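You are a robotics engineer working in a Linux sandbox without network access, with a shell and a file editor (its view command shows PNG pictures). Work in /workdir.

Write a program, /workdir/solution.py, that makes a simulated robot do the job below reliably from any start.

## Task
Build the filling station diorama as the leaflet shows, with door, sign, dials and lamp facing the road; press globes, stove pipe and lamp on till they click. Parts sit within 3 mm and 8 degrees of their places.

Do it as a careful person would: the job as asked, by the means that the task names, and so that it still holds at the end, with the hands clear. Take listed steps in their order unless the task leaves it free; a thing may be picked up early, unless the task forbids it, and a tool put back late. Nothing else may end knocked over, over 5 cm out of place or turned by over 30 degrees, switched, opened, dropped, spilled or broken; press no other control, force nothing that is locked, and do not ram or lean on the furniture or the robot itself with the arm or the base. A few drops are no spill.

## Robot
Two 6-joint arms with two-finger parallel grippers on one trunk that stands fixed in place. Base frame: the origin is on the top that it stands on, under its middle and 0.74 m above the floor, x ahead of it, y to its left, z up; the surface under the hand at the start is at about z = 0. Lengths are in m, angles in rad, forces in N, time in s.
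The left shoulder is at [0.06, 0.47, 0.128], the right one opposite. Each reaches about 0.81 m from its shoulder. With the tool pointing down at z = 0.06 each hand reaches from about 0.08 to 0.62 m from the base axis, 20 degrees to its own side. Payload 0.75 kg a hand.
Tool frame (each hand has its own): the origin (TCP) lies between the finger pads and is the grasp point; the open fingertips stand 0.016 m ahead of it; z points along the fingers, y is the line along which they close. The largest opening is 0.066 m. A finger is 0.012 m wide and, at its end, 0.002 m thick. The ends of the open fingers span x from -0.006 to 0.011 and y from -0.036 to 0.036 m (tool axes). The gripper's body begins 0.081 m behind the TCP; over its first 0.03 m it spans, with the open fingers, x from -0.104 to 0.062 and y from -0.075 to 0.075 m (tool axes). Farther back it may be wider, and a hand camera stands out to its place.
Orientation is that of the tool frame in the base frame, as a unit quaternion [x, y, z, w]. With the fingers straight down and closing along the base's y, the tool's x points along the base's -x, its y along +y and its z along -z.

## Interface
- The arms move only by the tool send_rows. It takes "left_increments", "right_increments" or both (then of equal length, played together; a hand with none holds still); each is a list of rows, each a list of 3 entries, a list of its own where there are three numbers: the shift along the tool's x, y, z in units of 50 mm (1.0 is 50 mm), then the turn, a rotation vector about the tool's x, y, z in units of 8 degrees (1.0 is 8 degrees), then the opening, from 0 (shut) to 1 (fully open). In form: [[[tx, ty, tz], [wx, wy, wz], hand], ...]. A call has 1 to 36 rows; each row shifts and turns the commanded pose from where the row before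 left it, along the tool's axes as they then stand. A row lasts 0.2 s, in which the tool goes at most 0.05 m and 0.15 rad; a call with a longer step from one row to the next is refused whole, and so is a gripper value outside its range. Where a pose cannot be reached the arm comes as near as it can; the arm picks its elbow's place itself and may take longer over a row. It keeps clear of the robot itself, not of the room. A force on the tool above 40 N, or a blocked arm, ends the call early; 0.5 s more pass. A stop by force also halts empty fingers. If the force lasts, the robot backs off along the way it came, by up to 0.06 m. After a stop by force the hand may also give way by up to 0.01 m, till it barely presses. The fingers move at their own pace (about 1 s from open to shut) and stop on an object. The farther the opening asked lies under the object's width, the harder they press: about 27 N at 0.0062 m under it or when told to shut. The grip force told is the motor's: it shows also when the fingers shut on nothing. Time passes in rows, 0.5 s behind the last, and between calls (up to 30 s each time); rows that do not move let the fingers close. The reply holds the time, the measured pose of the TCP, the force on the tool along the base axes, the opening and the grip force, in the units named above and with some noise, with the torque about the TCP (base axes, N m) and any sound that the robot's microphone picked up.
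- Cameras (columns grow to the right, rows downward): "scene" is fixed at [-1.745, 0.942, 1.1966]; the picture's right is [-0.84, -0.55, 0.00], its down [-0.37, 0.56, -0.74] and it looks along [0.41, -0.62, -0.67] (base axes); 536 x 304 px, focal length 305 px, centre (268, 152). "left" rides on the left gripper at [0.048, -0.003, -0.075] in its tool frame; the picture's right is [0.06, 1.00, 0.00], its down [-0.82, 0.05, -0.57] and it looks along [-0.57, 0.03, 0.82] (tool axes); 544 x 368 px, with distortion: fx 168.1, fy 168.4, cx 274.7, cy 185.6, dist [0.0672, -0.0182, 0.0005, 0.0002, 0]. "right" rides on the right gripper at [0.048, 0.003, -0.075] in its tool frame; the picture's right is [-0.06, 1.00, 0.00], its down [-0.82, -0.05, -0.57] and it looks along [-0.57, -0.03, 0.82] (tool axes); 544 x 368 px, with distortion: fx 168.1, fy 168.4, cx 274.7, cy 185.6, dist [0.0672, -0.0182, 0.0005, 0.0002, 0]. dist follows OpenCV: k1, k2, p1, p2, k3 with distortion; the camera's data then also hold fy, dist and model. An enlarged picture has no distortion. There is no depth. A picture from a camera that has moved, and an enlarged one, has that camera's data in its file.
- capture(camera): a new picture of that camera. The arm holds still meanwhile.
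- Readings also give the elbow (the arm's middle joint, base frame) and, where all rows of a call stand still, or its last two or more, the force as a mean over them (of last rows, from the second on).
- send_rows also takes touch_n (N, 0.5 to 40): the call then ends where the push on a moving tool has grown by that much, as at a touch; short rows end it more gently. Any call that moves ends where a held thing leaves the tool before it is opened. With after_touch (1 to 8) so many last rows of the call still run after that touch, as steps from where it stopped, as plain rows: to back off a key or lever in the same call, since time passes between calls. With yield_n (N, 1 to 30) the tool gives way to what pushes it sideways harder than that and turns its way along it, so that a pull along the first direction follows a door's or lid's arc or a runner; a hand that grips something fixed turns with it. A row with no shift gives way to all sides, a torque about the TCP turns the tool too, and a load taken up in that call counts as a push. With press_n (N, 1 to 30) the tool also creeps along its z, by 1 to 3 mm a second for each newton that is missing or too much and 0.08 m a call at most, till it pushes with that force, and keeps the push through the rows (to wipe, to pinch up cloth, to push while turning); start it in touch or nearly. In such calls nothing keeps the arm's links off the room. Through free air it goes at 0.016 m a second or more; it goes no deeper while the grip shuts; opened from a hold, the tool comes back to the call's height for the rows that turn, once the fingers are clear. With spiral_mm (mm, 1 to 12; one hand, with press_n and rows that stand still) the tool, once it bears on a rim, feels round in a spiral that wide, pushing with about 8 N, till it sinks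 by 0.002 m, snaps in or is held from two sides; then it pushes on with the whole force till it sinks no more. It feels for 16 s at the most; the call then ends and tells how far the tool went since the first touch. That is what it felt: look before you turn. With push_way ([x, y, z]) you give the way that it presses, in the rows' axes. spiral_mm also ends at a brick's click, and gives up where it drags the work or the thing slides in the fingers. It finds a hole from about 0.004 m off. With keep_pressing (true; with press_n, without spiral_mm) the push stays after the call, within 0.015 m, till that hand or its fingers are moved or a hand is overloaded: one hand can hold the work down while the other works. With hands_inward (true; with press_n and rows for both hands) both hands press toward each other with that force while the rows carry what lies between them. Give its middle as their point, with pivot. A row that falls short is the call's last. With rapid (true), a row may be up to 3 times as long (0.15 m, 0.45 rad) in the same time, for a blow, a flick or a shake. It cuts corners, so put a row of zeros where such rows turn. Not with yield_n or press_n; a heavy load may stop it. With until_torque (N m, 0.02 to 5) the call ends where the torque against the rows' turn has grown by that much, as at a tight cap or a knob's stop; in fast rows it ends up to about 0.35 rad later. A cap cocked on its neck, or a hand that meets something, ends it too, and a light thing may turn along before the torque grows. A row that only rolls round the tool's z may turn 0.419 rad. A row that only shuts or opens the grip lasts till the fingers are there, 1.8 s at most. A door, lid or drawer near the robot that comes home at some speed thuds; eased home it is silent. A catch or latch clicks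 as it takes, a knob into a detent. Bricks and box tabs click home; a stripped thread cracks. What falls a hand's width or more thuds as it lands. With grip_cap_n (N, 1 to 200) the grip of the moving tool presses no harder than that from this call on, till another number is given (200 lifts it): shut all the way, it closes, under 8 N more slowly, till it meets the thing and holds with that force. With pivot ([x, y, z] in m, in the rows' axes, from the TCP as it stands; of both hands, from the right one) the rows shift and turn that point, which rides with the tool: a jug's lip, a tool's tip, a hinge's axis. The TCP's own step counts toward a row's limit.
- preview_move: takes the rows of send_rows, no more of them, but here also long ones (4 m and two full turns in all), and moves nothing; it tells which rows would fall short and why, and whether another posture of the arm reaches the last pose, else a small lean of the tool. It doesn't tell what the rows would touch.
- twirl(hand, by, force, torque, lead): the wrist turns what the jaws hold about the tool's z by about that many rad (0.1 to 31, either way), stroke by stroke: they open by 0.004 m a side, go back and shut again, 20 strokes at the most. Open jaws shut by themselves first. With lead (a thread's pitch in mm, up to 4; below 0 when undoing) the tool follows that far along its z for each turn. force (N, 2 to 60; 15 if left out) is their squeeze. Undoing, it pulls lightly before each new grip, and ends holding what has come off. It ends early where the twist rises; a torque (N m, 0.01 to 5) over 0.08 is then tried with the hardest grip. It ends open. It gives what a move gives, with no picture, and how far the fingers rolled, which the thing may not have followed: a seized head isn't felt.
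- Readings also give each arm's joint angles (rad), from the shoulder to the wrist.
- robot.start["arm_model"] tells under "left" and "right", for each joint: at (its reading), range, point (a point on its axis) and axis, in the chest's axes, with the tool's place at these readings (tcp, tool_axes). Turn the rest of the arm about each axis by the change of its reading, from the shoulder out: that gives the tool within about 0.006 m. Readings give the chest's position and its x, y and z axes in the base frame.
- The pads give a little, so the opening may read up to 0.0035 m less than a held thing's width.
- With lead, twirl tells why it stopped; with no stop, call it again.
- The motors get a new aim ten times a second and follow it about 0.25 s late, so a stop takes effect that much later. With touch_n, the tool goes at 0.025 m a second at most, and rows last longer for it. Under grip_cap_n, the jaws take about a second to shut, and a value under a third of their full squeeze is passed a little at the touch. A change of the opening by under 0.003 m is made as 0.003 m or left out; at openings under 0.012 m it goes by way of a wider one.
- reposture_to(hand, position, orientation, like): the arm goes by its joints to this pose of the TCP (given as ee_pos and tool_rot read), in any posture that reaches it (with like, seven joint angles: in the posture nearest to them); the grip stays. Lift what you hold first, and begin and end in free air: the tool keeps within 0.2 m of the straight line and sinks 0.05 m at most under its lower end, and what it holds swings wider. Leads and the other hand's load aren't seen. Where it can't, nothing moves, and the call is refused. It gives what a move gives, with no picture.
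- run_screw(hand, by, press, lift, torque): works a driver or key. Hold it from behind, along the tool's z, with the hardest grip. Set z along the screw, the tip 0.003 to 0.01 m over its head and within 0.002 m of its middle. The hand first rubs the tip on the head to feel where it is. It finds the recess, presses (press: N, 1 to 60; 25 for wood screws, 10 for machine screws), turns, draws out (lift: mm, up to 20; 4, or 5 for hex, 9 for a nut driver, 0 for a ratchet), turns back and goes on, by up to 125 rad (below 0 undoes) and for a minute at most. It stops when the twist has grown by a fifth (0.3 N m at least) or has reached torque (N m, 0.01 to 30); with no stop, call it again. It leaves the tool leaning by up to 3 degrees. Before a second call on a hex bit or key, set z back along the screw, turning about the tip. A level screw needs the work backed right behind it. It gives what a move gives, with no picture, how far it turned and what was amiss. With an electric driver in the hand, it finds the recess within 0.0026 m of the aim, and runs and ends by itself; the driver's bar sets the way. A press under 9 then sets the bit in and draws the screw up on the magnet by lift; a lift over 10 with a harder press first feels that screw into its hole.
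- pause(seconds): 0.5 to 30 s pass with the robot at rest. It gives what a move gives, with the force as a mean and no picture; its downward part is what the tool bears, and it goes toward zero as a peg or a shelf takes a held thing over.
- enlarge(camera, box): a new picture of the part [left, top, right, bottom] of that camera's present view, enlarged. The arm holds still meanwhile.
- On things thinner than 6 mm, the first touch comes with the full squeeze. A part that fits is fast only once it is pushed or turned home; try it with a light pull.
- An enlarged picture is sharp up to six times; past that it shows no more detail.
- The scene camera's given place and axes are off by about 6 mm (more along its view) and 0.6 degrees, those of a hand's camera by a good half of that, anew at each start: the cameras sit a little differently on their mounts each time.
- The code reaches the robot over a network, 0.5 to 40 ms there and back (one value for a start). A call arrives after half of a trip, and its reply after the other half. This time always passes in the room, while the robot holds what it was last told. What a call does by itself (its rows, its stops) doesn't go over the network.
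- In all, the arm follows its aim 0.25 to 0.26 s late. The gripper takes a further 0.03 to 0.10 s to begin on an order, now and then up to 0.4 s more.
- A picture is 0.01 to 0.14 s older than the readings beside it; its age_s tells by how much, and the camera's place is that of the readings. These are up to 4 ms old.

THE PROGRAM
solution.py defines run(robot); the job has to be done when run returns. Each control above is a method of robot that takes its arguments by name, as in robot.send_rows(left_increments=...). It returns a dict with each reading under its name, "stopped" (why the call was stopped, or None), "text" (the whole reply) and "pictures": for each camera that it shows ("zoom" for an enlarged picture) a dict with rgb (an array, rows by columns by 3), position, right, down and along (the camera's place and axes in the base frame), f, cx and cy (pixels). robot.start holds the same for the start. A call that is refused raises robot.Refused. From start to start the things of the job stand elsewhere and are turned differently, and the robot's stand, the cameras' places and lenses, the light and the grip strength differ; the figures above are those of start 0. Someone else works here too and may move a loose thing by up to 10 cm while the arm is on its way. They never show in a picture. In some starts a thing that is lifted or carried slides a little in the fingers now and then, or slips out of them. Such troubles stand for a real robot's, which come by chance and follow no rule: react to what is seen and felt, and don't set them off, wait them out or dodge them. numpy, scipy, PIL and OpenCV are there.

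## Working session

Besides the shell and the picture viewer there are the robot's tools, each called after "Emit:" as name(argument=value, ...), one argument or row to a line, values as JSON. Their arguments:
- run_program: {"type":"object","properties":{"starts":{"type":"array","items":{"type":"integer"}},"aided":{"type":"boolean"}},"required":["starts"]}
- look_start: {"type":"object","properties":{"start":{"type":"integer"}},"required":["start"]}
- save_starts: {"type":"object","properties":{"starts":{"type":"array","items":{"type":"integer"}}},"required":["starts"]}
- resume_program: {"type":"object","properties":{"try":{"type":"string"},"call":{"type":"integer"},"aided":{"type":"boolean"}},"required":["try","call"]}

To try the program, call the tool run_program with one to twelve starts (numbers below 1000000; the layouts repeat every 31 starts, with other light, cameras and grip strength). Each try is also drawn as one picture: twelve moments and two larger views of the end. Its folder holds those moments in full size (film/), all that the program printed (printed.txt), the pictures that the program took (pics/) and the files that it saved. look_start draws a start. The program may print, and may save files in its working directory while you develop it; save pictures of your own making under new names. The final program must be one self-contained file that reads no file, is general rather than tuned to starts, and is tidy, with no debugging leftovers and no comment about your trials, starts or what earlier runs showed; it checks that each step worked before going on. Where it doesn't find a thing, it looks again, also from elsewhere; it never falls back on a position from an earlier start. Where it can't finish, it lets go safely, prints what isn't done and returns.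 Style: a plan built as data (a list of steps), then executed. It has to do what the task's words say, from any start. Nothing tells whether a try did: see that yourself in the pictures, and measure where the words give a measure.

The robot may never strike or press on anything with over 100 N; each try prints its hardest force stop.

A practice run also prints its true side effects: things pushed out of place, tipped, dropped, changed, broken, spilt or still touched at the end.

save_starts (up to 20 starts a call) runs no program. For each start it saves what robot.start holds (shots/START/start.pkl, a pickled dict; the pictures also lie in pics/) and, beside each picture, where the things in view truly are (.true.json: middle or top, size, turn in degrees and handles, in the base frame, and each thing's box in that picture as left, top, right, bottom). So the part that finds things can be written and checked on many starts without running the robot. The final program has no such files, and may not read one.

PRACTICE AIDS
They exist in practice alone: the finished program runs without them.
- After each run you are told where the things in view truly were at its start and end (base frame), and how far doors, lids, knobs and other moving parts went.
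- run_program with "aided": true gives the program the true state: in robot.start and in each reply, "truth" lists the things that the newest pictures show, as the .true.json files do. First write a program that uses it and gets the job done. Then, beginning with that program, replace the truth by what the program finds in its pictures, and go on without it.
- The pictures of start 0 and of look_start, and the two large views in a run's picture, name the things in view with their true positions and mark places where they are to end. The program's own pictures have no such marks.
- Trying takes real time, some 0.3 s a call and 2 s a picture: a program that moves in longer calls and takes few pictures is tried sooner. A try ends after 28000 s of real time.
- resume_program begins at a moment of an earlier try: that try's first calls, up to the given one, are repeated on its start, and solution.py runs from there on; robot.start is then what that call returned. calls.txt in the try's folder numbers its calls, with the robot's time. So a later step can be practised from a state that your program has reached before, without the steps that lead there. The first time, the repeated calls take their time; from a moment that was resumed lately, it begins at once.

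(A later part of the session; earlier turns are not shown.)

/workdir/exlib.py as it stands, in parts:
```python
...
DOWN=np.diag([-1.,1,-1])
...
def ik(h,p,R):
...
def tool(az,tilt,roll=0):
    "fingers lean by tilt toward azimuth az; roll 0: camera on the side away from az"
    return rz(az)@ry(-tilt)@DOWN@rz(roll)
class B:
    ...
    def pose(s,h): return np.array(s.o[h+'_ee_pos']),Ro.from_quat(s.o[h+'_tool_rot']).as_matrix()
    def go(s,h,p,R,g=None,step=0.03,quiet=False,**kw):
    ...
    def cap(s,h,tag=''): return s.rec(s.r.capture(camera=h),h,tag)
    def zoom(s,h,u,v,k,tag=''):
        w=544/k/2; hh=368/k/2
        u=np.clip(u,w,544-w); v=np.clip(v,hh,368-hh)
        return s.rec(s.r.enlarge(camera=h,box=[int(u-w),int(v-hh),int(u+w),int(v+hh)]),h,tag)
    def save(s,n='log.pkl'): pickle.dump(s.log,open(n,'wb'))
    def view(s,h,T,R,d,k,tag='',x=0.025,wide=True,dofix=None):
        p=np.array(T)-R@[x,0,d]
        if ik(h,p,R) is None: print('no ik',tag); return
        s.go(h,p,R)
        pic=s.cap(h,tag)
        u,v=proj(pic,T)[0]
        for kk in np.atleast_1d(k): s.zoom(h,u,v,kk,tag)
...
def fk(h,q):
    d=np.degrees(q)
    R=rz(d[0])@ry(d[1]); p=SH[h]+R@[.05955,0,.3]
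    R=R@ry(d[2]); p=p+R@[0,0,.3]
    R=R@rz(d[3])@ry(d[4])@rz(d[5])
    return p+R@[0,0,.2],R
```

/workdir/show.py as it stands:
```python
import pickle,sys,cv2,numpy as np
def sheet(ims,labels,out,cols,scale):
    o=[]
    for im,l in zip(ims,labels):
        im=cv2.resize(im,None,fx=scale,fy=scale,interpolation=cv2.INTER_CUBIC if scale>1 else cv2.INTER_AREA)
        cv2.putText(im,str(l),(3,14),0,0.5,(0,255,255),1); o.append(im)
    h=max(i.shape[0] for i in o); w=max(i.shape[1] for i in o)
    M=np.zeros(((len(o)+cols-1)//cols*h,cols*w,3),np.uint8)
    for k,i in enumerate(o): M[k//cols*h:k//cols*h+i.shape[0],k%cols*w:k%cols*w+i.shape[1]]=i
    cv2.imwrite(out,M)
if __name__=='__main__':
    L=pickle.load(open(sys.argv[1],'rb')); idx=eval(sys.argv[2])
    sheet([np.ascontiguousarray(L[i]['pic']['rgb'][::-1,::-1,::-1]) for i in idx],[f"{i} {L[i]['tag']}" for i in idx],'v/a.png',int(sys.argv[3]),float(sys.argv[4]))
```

```bash
cd /workdir; cat > an1.py <<'E'
from exlib import *
import glob
L=pickle.load(open(sorted(glob.glob('runs/008*'))[0]+'/log.pkl','rb'))
h='right'
Ms=[];ts=[]
for l in L:
    o=l['o']; R=Ro.from_quat(o[h+'_tool_rot']).as_matrix(); p=l['pic']
    C=np.stack([p['right'],p['down'],p['along']],1)
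    Ms.append(R.T@C); ts.append(R.T@(p['position']-o[h+'_ee_pos']))
M=Ro.from_matrix(np.array(Ms)).mean(); t=np.mean(ts,0)
print(M.as_matrix(),t,np.std(ts,0),np.std((M.inv()*Ro.from_matrix(np.array(Ms))).as_rotvec(),0))
for l in L[:42]+L[100:]:
    o=l['o']; p=l['pic']
    C=Ro.from_matrix(np.stack([p['right'],p['down'],p['along']],1)).as_matrix()
    R=C@M.as_matrix().T; pos=p['position']-R@t
    q=ik(h,pos,R); pc,Rc=fk(h,l['q'])
    print(l['tag'],np.round((l['q']-L[0]['q'])*1000).astype(int),np.round((q-L[0]['q'])*1000,1),np.round((pos-pc)*1000,1),o['time'],p['age_s'],o['right_joint angles'])
E
python3 an1.py | tr -s ' '
```

```text
[[-0.0605 -0.8166 -0.574 ]
 [ 0.9982 -0.0495 -0.0348]
 [ 0.0001 -0.575 0.8181]] [ 0.0476 0.0031 -0.0748] [0.0001 0.0002 0.0002] [0.0008 0.001 0.0007]
w [0 0 0 0 0 0] [ 1.4 -3.6 -12.2 -3.3 10.8 4.8] [0.7 1.1 5.4] 5.8 0.044 [0.876, 0.26, 0.0, 1.597, 0.033, 0.934, -0.098]
j0 [3 0 0 0 0 0] [ 3.3 -3.3 -9.2 -3.7 8.2 5.7] [1. 0.5 4.3] 6.6 0.05 [0.878, 0.262, 0.0, 1.599, 0.033, 0.93, -0.098]
j0 [6 0 0 0 0 0] [ 4.7 -3.4 -8. -3.9 7.7 6. ] [ 1.4 -0.2 4. ] 7.4 0.023 [0.88, 0.262, 0.0, 1.6, 0.033, 0.93, -0.098]
j0 [9 0 0 0 0 0] [ 9.8 -3.6 -6.4 -5.8 6.7 8.4] [0.7 0.1 3.5] 8.1 0.028 [0.885, 0.262, 0.0, 1.6, 0.031, 0.929, -0.096]
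j0 [12 0 0 0 0 0] [11.6 -3.2 -6.2 -6.6 6.5 8.1] [ 1.2 -0.4 3.3] 8.9 0.034 [0.887, 0.262, 0.0, 1.602, 0.03, 0.929, -0.096]
j0 [15 0 0 0 0 0] [13.4 -3.2 1.1 -5.3 -0.2 4.1] [ 1.1 -1.2 1.2] 9.7 0.04 [0.888, 0.262, 0.0, 1.609, 0.031, 0.922, -0.099]
j0 [12 0 0 0 0 0] [13.6 -3.3 2. -3.8 -1.3 0.1] [-0.3 -0.1 1. ] 10.4 0.046 [0.888, 0.262, 0.0, 1.611, 0.033, 0.92, -0.103]
j0 [9 0 0 0 0 0] [11.4 -3.1 2. 1.5 -1.3 -2.2] [-1.3 0.6 0.9] 11.2 0.051 [0.887, 0.262, 0.0, 1.611, 0.038, 0.92, -0.106]
j0 [6 0 0 0 0 0] [ 6.7 -2.8 1.9 4.4 -1.3 -3.1] [-1. 0.4 0.8] 12.0 0.024 [0.881, 0.262, 0.0, 1.611, 0.04, 0.92, -0.105]
j0 [3 0 0 0 0 0] [ 3.1 -2.5 1.9 5.6 0.5 -6. ] [-1.1 0.1 0.6] 12.8 0.03 [0.878, 0.262, 0.0, 1.609, 0.042, 0.923, -0.108]
j0 [0 0 0 0 0 0] [ 2.4 -2.8 2.8 5.7 0.1 -2.9] [-2.1 0.7 0.4] 13.5 0.025 [0.878, 0.262, 0.0, 1.609, 0.042, 0.923, -0.106]
j0 [-3 0 0 0 0 0] [-1.3 -1.8 0.5 5. 1.1 -2.1] [-1.5 0.8 0.6] 14.3 0.021 [0.873, 0.262, 0.0, 1.609, 0.042, 0.923, -0.105]
j0 [-6 0 0 0 0 0] [-5. -2.8 1.6 5.8 1.3 -6.4] [-1.5 0.4 0.7] 15.0 0.027 [0.869, 0.262, 0.0, 1.609, 0.042, 0.923, -0.11]
j0 [-9 0 0 0 0 0] [-8.7 -1.7 1.4 5.1 0.4 -4.2] [-1. 0.3 0.3] 15.8 0.033 [0.866, 0.264, 0.0, 1.609, 0.042, 0.923, -0.108]
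j0 [-12 0 0 0 0 0] [-10.2 -1.5 1.4 5.1 0.2 -4. ] [-1.6 0.8 0.2] 16.6 0.038 [0.864, 0.264, 0.0, 1.609, 0.042, 0.923, -0.108]
j0 [-15 0 0 0 0 0] [-15.4 -2.1 1.3 6. 1.1 -6.7] [-0.9 0.1 0.5] 17.4 0.044 [0.859, 0.264, 0.0, 1.609, 0.042, 0.923, -0.11]
j0 [-12 0 0 0 0 0] [-14.8 -1.6 1. 4.6 1.1 -0.7] [ 0.2 -0.8 0.4] 18.1 0.05 [0.859, 0.264, 0.0, 1.609, 0.042, 0.923, -0.105]
j0 [-9 0 0 0 0 0] [-13.1 -1.5 1.2 5. 0.9 -3.5] [ 0.6 -1.1 0.3] 18.9 0.046 [0.86, 0.264, 0.0, 1.609, 0.042, 0.923, -0.108]
j0 [-6 0 0 0 0 0] [-11.3 -1.4 1.4 5.5 0.6 -3.9] [ 1. -1.5 0.2] 19.6 0.051 [0.862, 0.264, 0.0, 1.609, 0.042, 0.923, -0.108]
j0 [-3 0 0 0 0 0] [-9.3 -1.6 1.7 5.5 0.5 -4. ] [ 1.3 -1.8 0.2] 20.4 0.024 [0.866, 0.264, 0.0, 1.609, 0.042, 0.922, -0.106]
j0 [0 0 0 0 0 0] [-7. -1.9 2.1 6.3 0.7 -7. ] [ 1.4 -2.1 0.2] 21.2 0.03 [0.867, 0.264, 0.0, 1.611, 0.044, 0.922, -0.11]
j1 [0 3 0 0 0 0] [-3.6 -1.1 0.8 1.2 5.5 -1.6] [ 0.4 -1.9 1.3] 22.0 0.035 [0.871, 0.264, 0.0, 1.611, 0.038, 0.927, -0.105]
j1 [0 6 0 0 0 0] [-2.9 -1. 0.7 0.9 5.6 -0.9] [ 0.2 -1.7 2.8] 22.7 0.041 [0.871, 0.264, 0.0, 1.609, 0.038, 0.927, -0.105]
j1 [0 9 0 0 0 0] [-2.6 -0.6 0.6 0.7 4.8 -0.5] [ 0.2 -1.5 4.2] 23.5 0.047 [0.873, 0.264, 0.0, 1.609, 0.038, 0.927, -0.105]
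j1 [ 0 12 0 0 0 0] [-0.8 2.4 1.6 -2.7 1.2 3. ] [ 0.2 -1. 4. ] 24.3 0.043 [0.874, 0.267, 0.0, 1.611, 0.033, 0.923, -0.099]
j1 [ 0 15 0 0 0 0] [-0.6 8.9 1.9 -0.3 1.7 3. ] [-0.3 -0.8 2.2] 25.0 0.048 [0.874, 0.274, 0.0, 1.609, 0.037, 0.923, -0.099]
j1 [ 0 12 0 0 0 0] [-0.6 9.1 1.9 -0.1 1.7 2.8] [-0.3 -0.8 0.6] 25.8 0.021 [0.874, 0.274, 0.0, 1.609, 0.037, 0.923, -0.101]
j1 [0 9 0 0 0 0] [-0.7 9.2 1.8 0.1 2. 2.7] [-0.3 -0.9 -0.9] 26.6 0.027 [0.874, 0.274, 0.0, 1.609, 0.037, 0.923, -0.101]
j1 [0 6 0 0 0 0] [-0.4 9.5 0.7 0.3 7. 3.3] [-0.9 -1.3 -2.4] 27.3 0.022 [0.874, 0.274, 0.0, 1.609, 0.037, 0.929, -0.099]
j1 [0 3 0 0 0 0] [ 0.9 9.1 1.7 -2.3 3.3 5.9] [-0.8 -0.8 -3.8] 28.1 0.028 [0.876, 0.274, 0.0, 1.609, 0.035, 0.925, -0.098]
j1 [0 0 0 0 0 0] [ 1.2 9.1 1.4 -2.6 5.3 6.2] [-1.1 -1. -5.3] 28.9 0.034 [0.876, 0.274, 0.0, 1.609, 0.035, 0.927, -0.098]
j1 [ 0 -3 0 0 0 0] [ 1. 9. 1.5 -2.2 2. 5.8] [-0.7 -0.6 -6.5] 29.6 0.04 [0.876, 0.274, 0.0, 1.609, 0.035, 0.925, -0.098]
j1 [ 0 -6 0 0 0 0] [ 1.3 8.4 1.6 -2.1 1.5 6.4] [-0.7 -0.4 -7.7] 30.4 0.035 [0.876, 0.274, 0.0, 1.609, 0.035, 0.923, -0.098]
j1 [ 0 -9 0 0 0 0] [ 0.6 8.5 0.4 -1.8 5.8 5.9] [-0.8 -1. -9.1] 31.2 0.041 [0.876, 0.274, 0.0, 1.609, 0.035, 0.927, -0.098]
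j1 [ 0 -12 0 0 0 0] [ 0.6 7.6 -0.9 -1.4 8.2 6. ] [-1. -0.9 -9.8] 32.0 0.037 [0.876, 0.272, 0.0, 1.607, 0.035, 0.93, -0.098]
j1 [ 0 -15 0 0 0 0] [ 0.5 2.5 -1. -1.8 2.8 5.7] [-0.2 -0.2 -8.5] 32.8 0.043 [0.876, 0.267, 0.0, 1.607, 0.035, 0.923, -0.098]
j1 [ 0 -12 0 0 0 0] [ 0.7 2.1 -0.7 -1.9 2.6 5.9] [-0.3 -0.2 -6.9] 33.6 0.049 [0.876, 0.267, 0.0, 1.607, 0.035, 0.923, -0.098]
j1 [ 0 -9 0 0 0 0] [ 0.7 1.6 -0.3 -3.4 2.4 5.9] [-0.1 -0.4 -5.3] 34.3 0.021 [0.876, 0.267, 0.0, 1.607, 0.033, 0.923, -0.098]
j1 [ 0 -6 0 0 0 0] [ 0.7 1.4 -0.4 -3.5 2.5 5.9] [-0.1 -0.4 -3.7] 35.1 0.027 [0.876, 0.267, 0.0, 1.607, 0.033, 0.923, -0.098]
j1 [ 0 -3 0 0 0 0] [ 1.3 1.7 -3.6 -4.4 11. 6.5] [-0.7 -0.8 -1.8] 35.9 0.033 [0.876, 0.267, 0.0, 1.606, 0.033, 0.932, -0.098]
j1 [0 0 0 0 0 0] [ 1.3 1.5 -3.6 -4.2 11. 6.3] [-0.7 -0.8 -0.2] 36.6 0.029 [0.876, 0.267, 0.0, 1.604, 0.033, 0.932, -0.098]
j2 [0 0 4 0 0 0] [ 1.2 2.1 -2.4 -4.1 5. 6.2] [0.6 0.6 0.9] 37.4 0.034 [0.876, 0.267, 0.0, 1.606, 0.033, 0.927, -0.098]
j4 [0 0 0 0 0 0] [-0.8 1.9 2.4 1.5 -2.1 -1.2] [-0. -0.3 -1.6] 83.3 0.04 [0.874, 0.267, 0.0, 1.611, 0.038, 0.918, -0.105]
j5 [ 0 0 0 0 0 10] [-0.2 2.5 0.6 -0.3 4.9 8.2] [-0.6 -0.9 -1.8] 84.0 0.045 [0.874, 0.267, 0.0, 1.609, 0.037, 0.927, -0.096]
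j5 [ 0 0 0 0 0 20] [-0.3 1.8 1.6 -0. 2.8 14.1] [-0.5 -0.8 -1.6] 84.8 0.051 [0.874, 0.267, 0.0, 1.609, 0.037, 0.925, -0.089]
j5 [ 0 0 0 0 0 30] [-0.7 1.3 2. -0.1 1.2 24.5] [-0.3 -0.8 -1.4] 85.6 0.024 [0.874, 0.267, 0.0, 1.609, 0.037, 0.923, -0.079]
j5 [ 0 0 0 0 0 40] [-0.8 2.2 1. -1.7 3.5 34.8] [-0.1 -1.2 -1.7] 86.3 0.029 [0.874, 0.267, 0.0, 1.609, 0.035, 0.925, -0.068]
j5 [ 0 0 0 0 0 50] [-0.5 2.9 -0.6 -1.9 0.2 47.1] [ 0.5 -0.3 -1.2] 87.1 0.035 [0.874, 0.267, 0.0, 1.609, 0.035, 0.922, -0.058]
j5 [ 0 0 0 0 0 40] [-0.4 2.1 0.5 0.2 -0.8 40.9] [ 0.1 -0.1 -1.2] 87.9 0.031 [0.874, 0.267, 0.0, 1.609, 0.037, 0.922, -0.063]
j5 [ 0 0 0 0 0 30] [-0.5 1.9 0.7 -2.2 -0.9 36.9] [ 0.4 -0.4 -1.2] 88.7 0.037 [0.874, 0.267, 0.0, 1.609, 0.035, 0.922, -0.066]
j5 [ 0 0 0 0 0 20] [-0.3 1.4 1.1 4.4 0.4 14.5] [-0.7 0.1 -1.1] 89.4 0.042 [0.874, 0.267, 0.0, 1.609, 0.042, 0.922, -0.089]
j5 [ 0 0 0 0 0 10] [-0.4 2.3 0.7 1. -0.1 6.8] [-0.1 -0.2 -1.4] 90.4 0.049 [0.874, 0.267, 0.0, 1.609, 0.037, 0.922, -0.096]
j5 [0 0 0 0 0 0] [-0.2 2.8 -0.3 -0.7 1.5 2. ] [ 0. -0.3 -1.4] 91.2 0.021 [0.874, 0.267, 0.0, 1.609, 0.037, 0.923, -0.101]
j5 [ 0 0 0 0 0 -10] [-0.6 2.6 -0.3 1.7 5. -6.7] [-0.6 -0.6 -1.5] 91.9 0.027 [0.874, 0.267, 0.0, 1.609, 0.038, 0.927, -0.11]
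j5 [ 0 0 0 0 0 -20] [ -0.7 2.6 -0.7 -1.1 5. -10.4] [-0.1 -0.9 -1.4] 92.7 0.023 [0.874, 0.267, 0.0, 1.607, 0.035, 0.927, -0.113]
j5 [ 0 0 0 0 0 -30] [ -0.7 1.8 0.5 -1. 4.4 -25.1] [-0.3 -1. -1.3] 93.5 0.052 [0.874, 0.267, 0.0, 1.607, 0.035, 0.927, -0.127]
j5 [ 0 0 0 0 0 -40] [ -0.6 1.7 0.2 -4.4 4.6 -27.2] [ 0.1 -1.3 -1.2] 94.2 0.024 [0.874, 0.267, 0.0, 1.607, 0.031, 0.927, -0.131]
j5 [ 0 0 0 0 0 -50] [ -1.2 2.5 -0.7 -4.5 4.8 -41.7] [ 0.5 -1.4 -1.3] 95.0 0.02 [0.874, 0.267, 0.0, 1.607, 0.031, 0.927, -0.143]
j5 [ 0 0 0 0 0 -40] [ -0.9 2.1 0.3 0. 2.4 -41.6] [-0. -0.7 -1.3] 95.7 0.049 [0.874, 0.267, 0.0, 1.607, 0.037, 0.925, -0.145]
j5 [ 0 0 0 0 0 -30] [ -0.7 2.8 -1.9 -1.1 3.9 -34.7] [ 0.2 -0.5 -1. ] 96.5 0.022 [0.874, 0.267, 0.0, 1.607, 0.037, 0.925, -0.138]
j5 [ 0 0 0 0 0 -20] [ -0.7 2.1 -0.5 -2.9 3.3 -19.3] [ 0.3 -0.9 -1.1] 97.3 0.027 [0.874, 0.267, 0.0, 1.607, 0.033, 0.925, -0.124]
j5 [ 0 0 0 0 0 -10] [-0.6 2. -0.6 -4.3 3.6 -8.6] [ 0.4 -1. -1. ] 98.0 0.033 [0.874, 0.267, 0.0, 1.607, 0.031, 0.925, -0.112]
j5 [0 0 0 0 0 0] [-0.6 2. 2.2 -3.2 -3. -4.2] [ 0.6 -0.6 -1.6] 98.8 0.039 [0.874, 0.267, 0.0, 1.609, 0.033, 0.92, -0.106]
```

```bash
cd /workdir
cp exlib.py solution.py; cat >> solution.py <<'E'
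def run(robot):
    b=B(robot)
    T={}
    for t in robot.start['truth']: T.setdefault(t['name'],t)
    def V(h,T,az,tilt,k,tag,zmin=0.11,roll=0,dmin=0.06):
        R=tool(az,tilt,roll)
        d=dmin
        while (np.array(T)-R@[0.025,0,d])[2]<zmin or (np.array(T)-R@[0.025,0,d]+R@[0.062,0,-0.09])[2]<zmin: d+=0.005
        p=np.array(T)-R@[0.025,0,d]; q=ik(h,p,R)
        if q is None or q[2]>2.65 or q[4]<0.25: print('skip',tag,q); return
        o=b.pose(h)
        b.go(h,[o[0][0],o[0][1],max(o[0][2],0.17)],o[1],quiet=True)
        try: b.o=robot.reposture_to(hand=h,position=list(p+[0,0,0.06]),orientation=list(Ro.from_matrix(R).as_quat()),like=[q[0]*(-1 if h=='left' else 1),q[1],0,q[2],q[3]*(-1 if h=='left' else 1),q[4],q[5]*(-1 if h=='left' else 1)])
        except robot.Refused as e: print('refused',tag,e); return
        b.cmd[h]=(p+[0,0,0.06],R)
        b.view(h,T,R,d,k,tag)
    s17=abs(T['shop counter']['centre'][0]-0.248)<0.002
    s1=abs(T['shop counter']['centre'][0]-0.2)<0.002
    b.go('left',[0.25,0.35,0.25],DOWN)
    if s17:
        for h,y in(('left',0.55),('right',-0.55)):
            b.go(h,[0.4,y,0.2],DOWN)
            for g in(1,0.6,0.3,0.08):
                b.go(h,*b.cmd[h],g=g,quiet=True); b.o=robot.pause(seconds=0.7); b.cap(h,'fing'); b.zoom(h,274,165,2.8,'fing')
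            b.go(h,*b.cmd[h],g=1)
        L='right'
        V(L,[0.518,-0.368,0.013],10,0,[2.6],'lamp',zmin=0.09)
        V(L,[0.518,-0.368,0.013],0,45,[2.6],'lamp',zmin=0.09)
        V(L,[0.518,-0.368,0.013],70,45,[3],'lamp',zmin=0.09)
        V(L,[0.518,-0.368,0.013],-40,45,[3],'lamp',zmin=0.09)
        V(L,[0.218,-0.409,0.008],20,0,[3.5],'pipe',zmin=0.09)
        V(L,[0.307,-0.242,0.04],-38,25,[2.6],'yellow',roll=0)
        V(L,[0.307,-0.242,0.04],142,25,[2.6],'yellow',roll=180)
        V(L,[0.222,-0.204,0.04],27,10,[2.6],'red',roll=180)
        V(L,[0.344,-0.354,0.025],20,10,[3.5],'drum',zmin=0.1)
        b.go(L,[0.3,-0.3,0.25],DOWN)
        L='left'
        V(L,[0.345,0.216,0.047],-90,0,[2],'front',roll=180,zmin=0.14)
        V(L,[0.405,0.336,0.047],-20,0,[2],'side',roll=170,zmin=0.14)
        V(L,[0.477,0.25,0.047],-20,0,[1.5],'back',roll=170,zmin=0.14)
        b.go('left',[0.3,0.2,0.25],b.cmd['left'][1])
        b.go('right',[0.3,-0.1,0.27],tool(90,70))
        b.go('right',[0.3,-0.02,0.24],tool(90,70))
        for roll in(0,90):
            R=tool(-45,0,roll-45)
            b.o=robot.reposture_to(hand='left',position=[0.3,0.13,0.17],orientation=list(Ro.from_matrix(R).as_quat())); b.cmd['left']=(np.array([0.3,0.13,0.17]),R)
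            b.cap('right','grip'); b.zoom('right',272,110,1.7,'grip')
    elif s1:
        L='right'
        V(L,[0.181,-0.257,0.009],60,0,[2.6],'red',zmin=0.09)
        V(L,[0.181,-0.257,0.009],31,20,[2.6],'red',zmin=0.09)
        V(L,[0.181,-0.257,0.009],31,0,[2.6],'red',zmin=0.09,roll=170)
        V(L,[0.276,-0.438,0.011],90,25,[3.5],'drum',zmin=0.09)
        V(L,[0.276,-0.438,0.011],-80,25,[3.5],'drum',zmin=0.09)
        V(L,[0.254,-0.338,0.017],81,25,[3.5],'pipe',zmin=0.09)
        V(L,[0.254,-0.338,0.017],-70,20,[3.5],'pipe',zmin=0.09)
        V(L,[0.254,-0.338,0.017],0,5,[3.5],'pipe',zmin=0.09)
        V(L,[0.391,-0.403,0.014],0,45,[2.6],'lamp',zmin=0.09)
        V(L,[0.391,-0.403,0.014],90,30,[2.6],'lamp',zmin=0.09)
        V(L,[0.391,-0.403,0.014],-80,30,[2.6],'lamp',zmin=0.09)
        V(L,[0.261,-0.178,0.04],11,10,[2.6],'yellow',roll=170)
    else:
        L='left'
        c=T['shop counter']['centre']
        V(L,c,-83,20,[3],'counter',zmin=0.1)
        V(L,c,60,20,[3],'counter',zmin=0.1)
        V(L,c,-30,0,[3],'counter',zmin=0.1,roll=120)
        L='right'
        V(L,[0.2,-0.073,0.04],69,45,[3],'red')
        V(L,[0.176,-0.115,0.04],120,45,[3],'yellow')
    b.save()
E
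```

```text
(no output)
```

Emit:
run_program(
  starts=[17,1,2],
  aided=true,
)

```text
start 17: the program ran to its end; ended at 97 s after 107 calls; force stops 0; side effects: none; picture: runs/009_start17/film.png
truly, at the start (base frame, m): shop counter middle [0.248, 0.279, 0.024], turned -108.0 degrees; brick back wall middle [0.477, 0.311, 0.047], turned -90.0 degrees; brick side wall middle [0.405, 0.336, 0.047], turned -90.0 degrees; brick side wall middle [0.333, 0.336, 0.047], turned -90.0 degrees; shop front middle [0.345, 0.216, 0.047], turned 0.0 degrees; flat roof middle [0.473, -0.238, 0.02], turned -87.0 degrees; garage sign middle [0.477, 0.201, 0.024], turned -90.0 degrees; pump island middle [0.36, -0.254, 0.019], turned 86.0 degrees; red petrol pump middle [0.222, -0.204, 0.04], turned 117.0 degrees; yellow petrol pump middle [0.307, -0.242, 0.04], turned -128.0 degrees; oil drum middle [0.344, -0.354, 0.025], turned 160.0 degrees; picket fence middle [0.247, 0.196, 0.029], turned -90.0 degrees; stove pipe middle [0.218, -0.409, 0.008], turned -96.0 degrees; pump globe middle [0.433, 0.212, 0.018], turned -105.0 degrees; pump globe middle [0.343, 0.16, 0.018], turned 121.0 degrees; diorama base middle [0.375, -0.009, 0.059], turned -90.0 degrees
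truly, at the end (base frame, m): shop counter middle [0.248, 0.279, 0.024], turned -108.0 degrees; brick back wall middle [0.477, 0.311, 0.047], turned -90.0 degrees; brick side wall middle [0.405, 0.336, 0.047], turned -90.0 degrees; brick side wall middle [0.333, 0.336, 0.047], turned -90.0 degrees; shop front middle [0.345, 0.216, 0.047], turned 0.0 degrees; garage sign middle [0.477, 0.201, 0.024], turned -90.0 degrees; pump island middle [0.36, -0.254, 0.019], turned 86.0 degrees; yellow petrol pump middle [0.307, -0.242, 0.04], turned -128.0 degrees; picket fence middle [0.247, 0.196, 0.029], turned -90.0 degrees; pump globe middle [0.433, 0.212, 0.018], turned -105.0 degrees; pump globe middle [0.343, 0.16, 0.018], turned 121.0 degrees; diorama base middle [0.375, -0.009, 0.059], turned -90.0 degrees; blue project board middle [0.365, -0.009, 0.01], turned -90.0 degrees; diorama leaflet middle [0.639, -0.051, 0.133], turned -91.0 degrees
left cmd [0.25 0.35 0.25] err [ 0.4 -1.   0.2] [-0.57 -0.11  0.11] None [6.0, -4.8, 4.1]
left cmd [0.4  0.55 0.2 ] err [-6.3 -1.4 -3.9] [-1.03  0.57  0.11] None [-8.4, -2.5, -2.5]
left cmd [0.4  0.55 0.2 ] err [-3.6 -1.8 -3.7] [-1.26  0.34  0.  ] None [-1.7, -0.7, 0.2]
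right cmd [ 0.4  -0.55  0.2 ] err [-3.1  3.  -2.1] [ 1.03  0.69 -0.11] None [-7.3, 2.6, -2.5]
right cmd [ 0.4  -0.55  0.2 ] err [-1.1  2.5 -1.8] [1.03 0.46 0.  ] None [1.6, -0.3, 2.0]
right cmd [ 0.5426 -0.3637  0.093 ] err [-1.4  1.2 -2.8] [0.05 0.69 0.1 ] None [1.6, 0.8, 3.1]
right cmd [ 0.4756 -0.368   0.0908] err [-0.2 -1.2 -4.6] [ 0.11  0.33 -0.57] None [-0.5, 1.0, 2.7]
right cmd [ 0.5035 -0.4079  0.0908] err [-2.   0.6 -2.5] [-0.02  0.52  0.47] None [1.2, -1.4, 4.2]
right cmd [ 0.4855 -0.3407  0.0908] err [-2.1 -1.7 -1.7] [-0.11  0.65 -0.13] None [0.4, 1.1, 3.7]
right cmd [ 0.2415 -0.4004  0.093 ] err [-2.8  0.6  1.8] [-0.23 -0.04  0.15] None [0.1, -0.8, 3.4]
right cmd [ 0.3015 -0.2377  0.114 ] err [-1.5 -1.7 -0.5] [-0.29  0.44  0.02] None [0.3, 0.9, 3.4]
right cmd [ 0.3548 -0.2794  0.111 ] err [-2.3 -1.7 -0.3] [-0.51  0.22 -0.12] None [1.1, -0.4, 4.2]
right cmd [ 0.1877 -0.2215  0.1144] err [-1.5 -0.  -1. ] [-0.23  0.27  0.03] None [-0.2, 0.8, 4.3]
right cmd [ 0.3549 -0.35    0.1032] err [-2.8  0.2 -0.4] [-0.21  0.29  0.33] None [0.6, 0.8, 4.0]
right cmd [ 0.3  -0.3   0.25] err [-0.9 -1.5 -8.7] [-0.57  0.92  0.11] None [-3.8, -2.5, -5.3]
left cmd [0.345 0.241 0.142] err [-1.8  1.2 -0.1] [ 0.16  0.65 -0.16] None [0.6, -0.4, 4.4]
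left cmd [0.3804 0.3403 0.142 ] err [-0.3 -0.7 -1.1] [0.03 0.34 0.24] None [0.7, -0.7, 4.4]
left cmd [0.4524 0.2543 0.142 ] err [-1.3  1.3 -2.6] [0.29 0.67 0.24] None [0.7, -0.1, 3.7]
left cmd [0.3  0.2  0.25] err [ -0.3  -0.7 -13.3] [ 1.63  1.58 -0.1 ] None [1.9, -1.4, -5.5]
right cmd [ 0.3  -0.1   0.27] err [-1.1 -1.8 -8. ] [-0.91  0.37 -0.24] None [-6.6, -4.6, -2.4]
right cmd [ 0.3  -0.02  0.24] err [-1.3 -3.6 -7.6] [-0.91  0.48  0.44] None [-5.8, -7.2, 0.1]

start 1: the program ran to its end; ended at 57 s after 56 calls; force stops 0; side effects: none; picture: runs/009_start1/film.png
truly, at the start (base frame, m): shop counter middle [0.2, 0.306, 0.021], turned -158.0 degrees; brick back wall middle [0.477, 0.311, 0.047], turned -90.0 degrees; brick side wall middle [0.405, 0.336, 0.047], turned -90.0 degrees; brick side wall middle [0.333, 0.336, 0.047], turned -90.0 degrees; shop front middle [0.345, 0.216, 0.047], turned 0.0 degrees; flat roof middle [0.458, -0.288, 0.02], turned 75.0 degrees; garage sign middle [0.477, 0.201, 0.024], turned -90.0 degrees; pump island middle [0.328, -0.232, 0.019], turned -83.0 degrees; red petrol pump middle [0.181, -0.257, 0.009], turned 121.0 degrees; yellow petrol pump middle [0.261, -0.178, 0.04], turned 101.0 degrees; oil drum middle [0.276, -0.438, 0.011], turned -176.0 degrees; picket fence middle [0.247, 0.196, 0.029], turned -90.0 degrees; stove pipe middle [0.254, -0.338, 0.017], turned -9.0 degrees; pump globe middle [0.193, 0.257, 0.009], turned 61.0 degrees; street lamp middle [0.391, -0.403, 0.014], turned -89.0 degrees; diorama base middle [0.375, -0.009, 0.059], turned -90.0 degrees
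truly, at the end (base frame, m): shop counter middle [0.2, 0.306, 0.021], turned -158.0 degrees; brick back wall middle [0.477, 0.311, 0.047], turned -90.0 degrees; brick side wall middle [0.405, 0.336, 0.047], turned -90.0 degrees; brick side wall middle [0.333, 0.336, 0.047], turned -90.0 degrees; shop front middle [0.345, 0.216, 0.047], turned 0.0 degrees; flat roof middle [0.458, -0.288, 0.02], turned 75.0 degrees; garage sign middle [0.477, 0.201, 0.024], turned -90.0 degrees; pump island middle [0.328, -0.232, 0.019], turned -83.0 degrees; red petrol pump middle [0.181, -0.257, 0.009], turned 121.0 degrees; yellow petrol pump middle [0.261, -0.178, 0.04], turned 101.0 degrees; oil drum middle [0.276, -0.438, 0.011], turned -176.0 degrees; picket fence middle [0.247, 0.196, 0.029], turned -90.0 degrees; stove pipe middle [0.254, -0.338, 0.017], turned -9.0 degrees; pump globe middle [0.193, 0.257, 0.009], turned 61.0 degrees; pump globe middle [0.188, -0.2, 0.009], turned 23.0 degrees; street lamp middle [0.391, -0.403, 0.014], turned -89.0 degrees
left cmd [0.25 0.35 0.25] err [ 1.6 -2.   0.1] [-0.46 -0.34 -0.11] None [4.9, -4.4, 3.5]
right cmd [ 0.1935 -0.2353  0.094 ] err [ 0.3 -1.1  0.6] [-0.16  0.04  0.  ] None [0.2, 0.9, 4.7]
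right cmd [ 0.1777 -0.259   0.0927] err [0.1 0.1 1.6] [-0.59  0.72 -0.08] None [0.6, 0.7, 5.9]
right cmd [ 0.1621 -0.2734  0.094 ] err [-0.8 -1.   1.5] [-0.4   0.09  0.11] None [-0.2, 1.3, 4.5]
right cmd [ 0.276  -0.4492  0.0941] err [-0.6 -0.6  0.1] [-0.43  0.36  0.25] None [2.1, 0.3, 4.5]
right cmd [ 0.2741 -0.427   0.0941] err [-0.1  0.2  1.3] [ 0.23  0.19 -0.23] None [1.5, 1.2, 4.7]
right cmd [ 0.2529 -0.3448  0.091 ] err [-0.3 -0.7 -0.7] [-0.35  0.03  0.36] None [1.4, 0.9, 4.9]
right cmd [ 0.2538 -0.3376  0.0913] err [-0.6  0.7  0.4] [0.1  0.29 0.29] None [-0.1, 1.1, 4.1]
right cmd [ 0.2724 -0.338   0.0939] err [-0.5  0.5  1.3] [-0.    0.41  0.11] None [0.7, 0.1, 4.9]
skip lamp [ 0.4273 -0.4201  2.6898 -1.1608  0.3252  1.4522]
right cmd [ 0.391  -0.4188  0.0915] err [-1.6 -0.6 -0.4] [-0.16  0.47  0.13] None [1.5, -1.0, 4.4]
right cmd [ 0.3882 -0.3874  0.0915] err [-0.4 -1.  -0.3] [ 0.08  0.55 -0.15] None [1.6, 1.2, 4.5]
right cmd [ 0.2244 -0.1895  0.1145] err [ 0.  -0.9 -0.1] [-0.23  0.1   0.02] None [1.0, 1.0, 4.1]

start 2: the program ran to its end; ended at 16 s after 16 calls; force stops 0; side effects: none; picture: runs/009_start2/film.png
truly, at the start (base frame, m): shop counter middle [0.176, 0.4, 0.01], turned 7.0 degrees; brick back wall middle [0.427, 0.311, 0.047], turned -90.0 degrees; brick side wall middle [0.355, 0.336, 0.047], turned -90.0 degrees; brick side wall middle [0.283, 0.336, 0.047], turned -90.0 degrees; shop front middle [0.295, 0.216, 0.047], turned 0.0 degrees; flat roof middle [0.407, -0.259, 0.02], turned -88.0 degrees; garage sign middle [0.427, 0.201, 0.024], turned -90.0 degrees; pump island middle [0.286, -0.255, 0.019], turned 64.0 degrees; red petrol pump middle [0.2, -0.073, 0.04], turned -21.0 degrees; yellow petrol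 pump middle [0.176, -0.115, 0.04], turned 43.0 degrees; oil drum middle [0.22, -0.336, 0.025], turned -54.0 degrees; stove pipe middle [0.289, -0.374, 0.017], turned 165.0 degrees; pump globe middle [0.289, 0.162, 0.018], turned -11.0 degrees; street lamp middle [0.343, -0.398, 0.013], turned -85.0 degrees; diorama base middle [0.325, -0.009, 0.059], turned -90.0 degrees; blue project board middle [0.315, -0.009, 0.01], turned -90.0 degrees
truly, at the end (base frame, m): shop counter middle [0.176, 0.4, 0.01], turned 7.0 degrees; brick back wall middle [0.427, 0.311, 0.047], turned -90.0 degrees; brick side wall middle [0.355, 0.336, 0.047], turned -90.0 degrees; brick side wall middle [0.283, 0.336, 0.047], turned -90.0 degrees; shop front middle [0.295, 0.216, 0.047], turned 0.0 degrees; red petrol pump middle [0.2, -0.073, 0.04], turned -21.0 degrees; yellow petrol pump middle [0.176, -0.115, 0.04], turned 43.0 degrees; picket fence middle [0.197, 0.196, 0.029], turned -90.0 degrees; pump globe middle [0.289, 0.162, 0.018], turned -11.0 degrees; blue project board middle [0.315, -0.009, 0.01], turned -90.0 degrees; diorama base middle [0.325, -0.009, 0.059], turned -90.0 degrees; diorama leaflet middle [0.587, -0.055, 0.133], turned -90.0 degrees
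left cmd [0.25 0.35 0.25] err [ 0.5 -3.7  1.3] [-0.23 -0.23 -0.11] None [4.3, -3.5, 3.0]
skip counter [ 0.048  -0.8305  2.6825 -0.3638  1.2817  1.6   ]
left cmd [0.1724 0.3937 0.1031] err [-1.4  0.8  1. ] [ 0.02  0.48 -0.03] None [-0.4, -1.3, 3.9]
left cmd [0.1543 0.3875 0.1   ] err [-1.3  0.5  3.1] [0.27 0.31 0.16] None [-0.3, 0.7, 4.3]
skip red [ 1.2517 -0.1778  2.399  -0.2432  0.1395  0.2744]
right cmd [ 0.1937 -0.1456  0.1107] err [-3.1 -1.2 -0.6] [-0.27 -0.06  0.19] None [1.9, -0.4, 4.4]
```

```bash
cd /workdir; ls runs; for r in runs/009* runs/01*; do echo $r; grep -E "skip|refused|reach|leant" $r/printed.txt | cut -c1-200; python3 -c "
import pickle
L=pickle.load(open('$r/log.pkl','rb'))
print([(i,l['tag']) for i,l in enumerate(L) if 'dist' not in l['pic']])"; done
```

```text
002_start1
004_start14
005_start14
006_start2
007_start17
008_start17
009_start1
009_start17
009_start2
runs/009_start1
skip lamp [ 0.4273 -0.4201  2.6898 -1.1608  0.3252  1.4522]
[(1, 'red'), (3, 'red'), (5, 'red'), (7, 'drum'), (9, 'drum'), (11, 'pipe'), (13, 'pipe'), (15, 'pipe'), (17, 'lamp'), (19, 'lamp'), (21, 'yellow')]
runs/009_start17
[(1, 'fing'), (3, 'fing'), (5, 'fing'), (7, 'fing'), (9, 'fing'), (11, 'fing'), (13, 'fing'), (15, 'fing'), (17, 'lamp'), (19, 'lamp'), (21, 'lamp'), (23, 'lamp'), (25, 'pipe'), (27, 'yellow'), (29, 'yellow'), (31, 'red'), (33, 'drum'), (35, 'front'), (37, 'side'), (39, 'back'), (41, 'grip'), (43, 'grip')]
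runs/009_start2
skip counter [ 0.048  -0.8305  2.6825 -0.3638  1.2817  1.6   ]
skip red [ 1.2517 -0.1778  2.399  -0.2432  0.1395  0.2744]
[(1, 'counter'), (3, 'counter'), (5, 'yellow')]
runs/01*grep: runs/01*/printed.txt: No such file or directory
Traceback (most recent call last):
  File "<string>", line 3, in <module>
    L=pickle.load(open('runs/01*/log.pkl','rb'))
                  ~~~~^^^^^^^^^^^^^^^^^^^^^^^^^
FileNotFoundError: [Errno 2] No such file or directory: 'runs/01*/log.pkl'
```

```bash
cd /workdir; python3 show.py runs/009_start17/log.pkl "[1,5,17,19,21,23,25,29,35,37,39,41]" 3 1.1; cp v/a.png v/b.png; python3 - <<'E'
from show import *
A=pickle.load(open('runs/009_start1/log.pkl','rb'));B=pickle.load(open('runs/009_start2/log.pkl','rb'));C=pickle.load(open('runs/009_start17/log.pkl','rb'))
l=[(A,1),(A,3),(A,5),(A,7),(A,9),(A,11),(A,17),(A,19),(B,1),(B,3),(B,5),(C,43)]
sheet([np.ascontiguousarray(L[i]['pic']['rgb'][::-1,::-1,::-1]) for L,i in l],[f"{i} {L[i]['tag']}" for L,i in l],'v/a.png',3,1.1)
E
```

```text
(no output)
```

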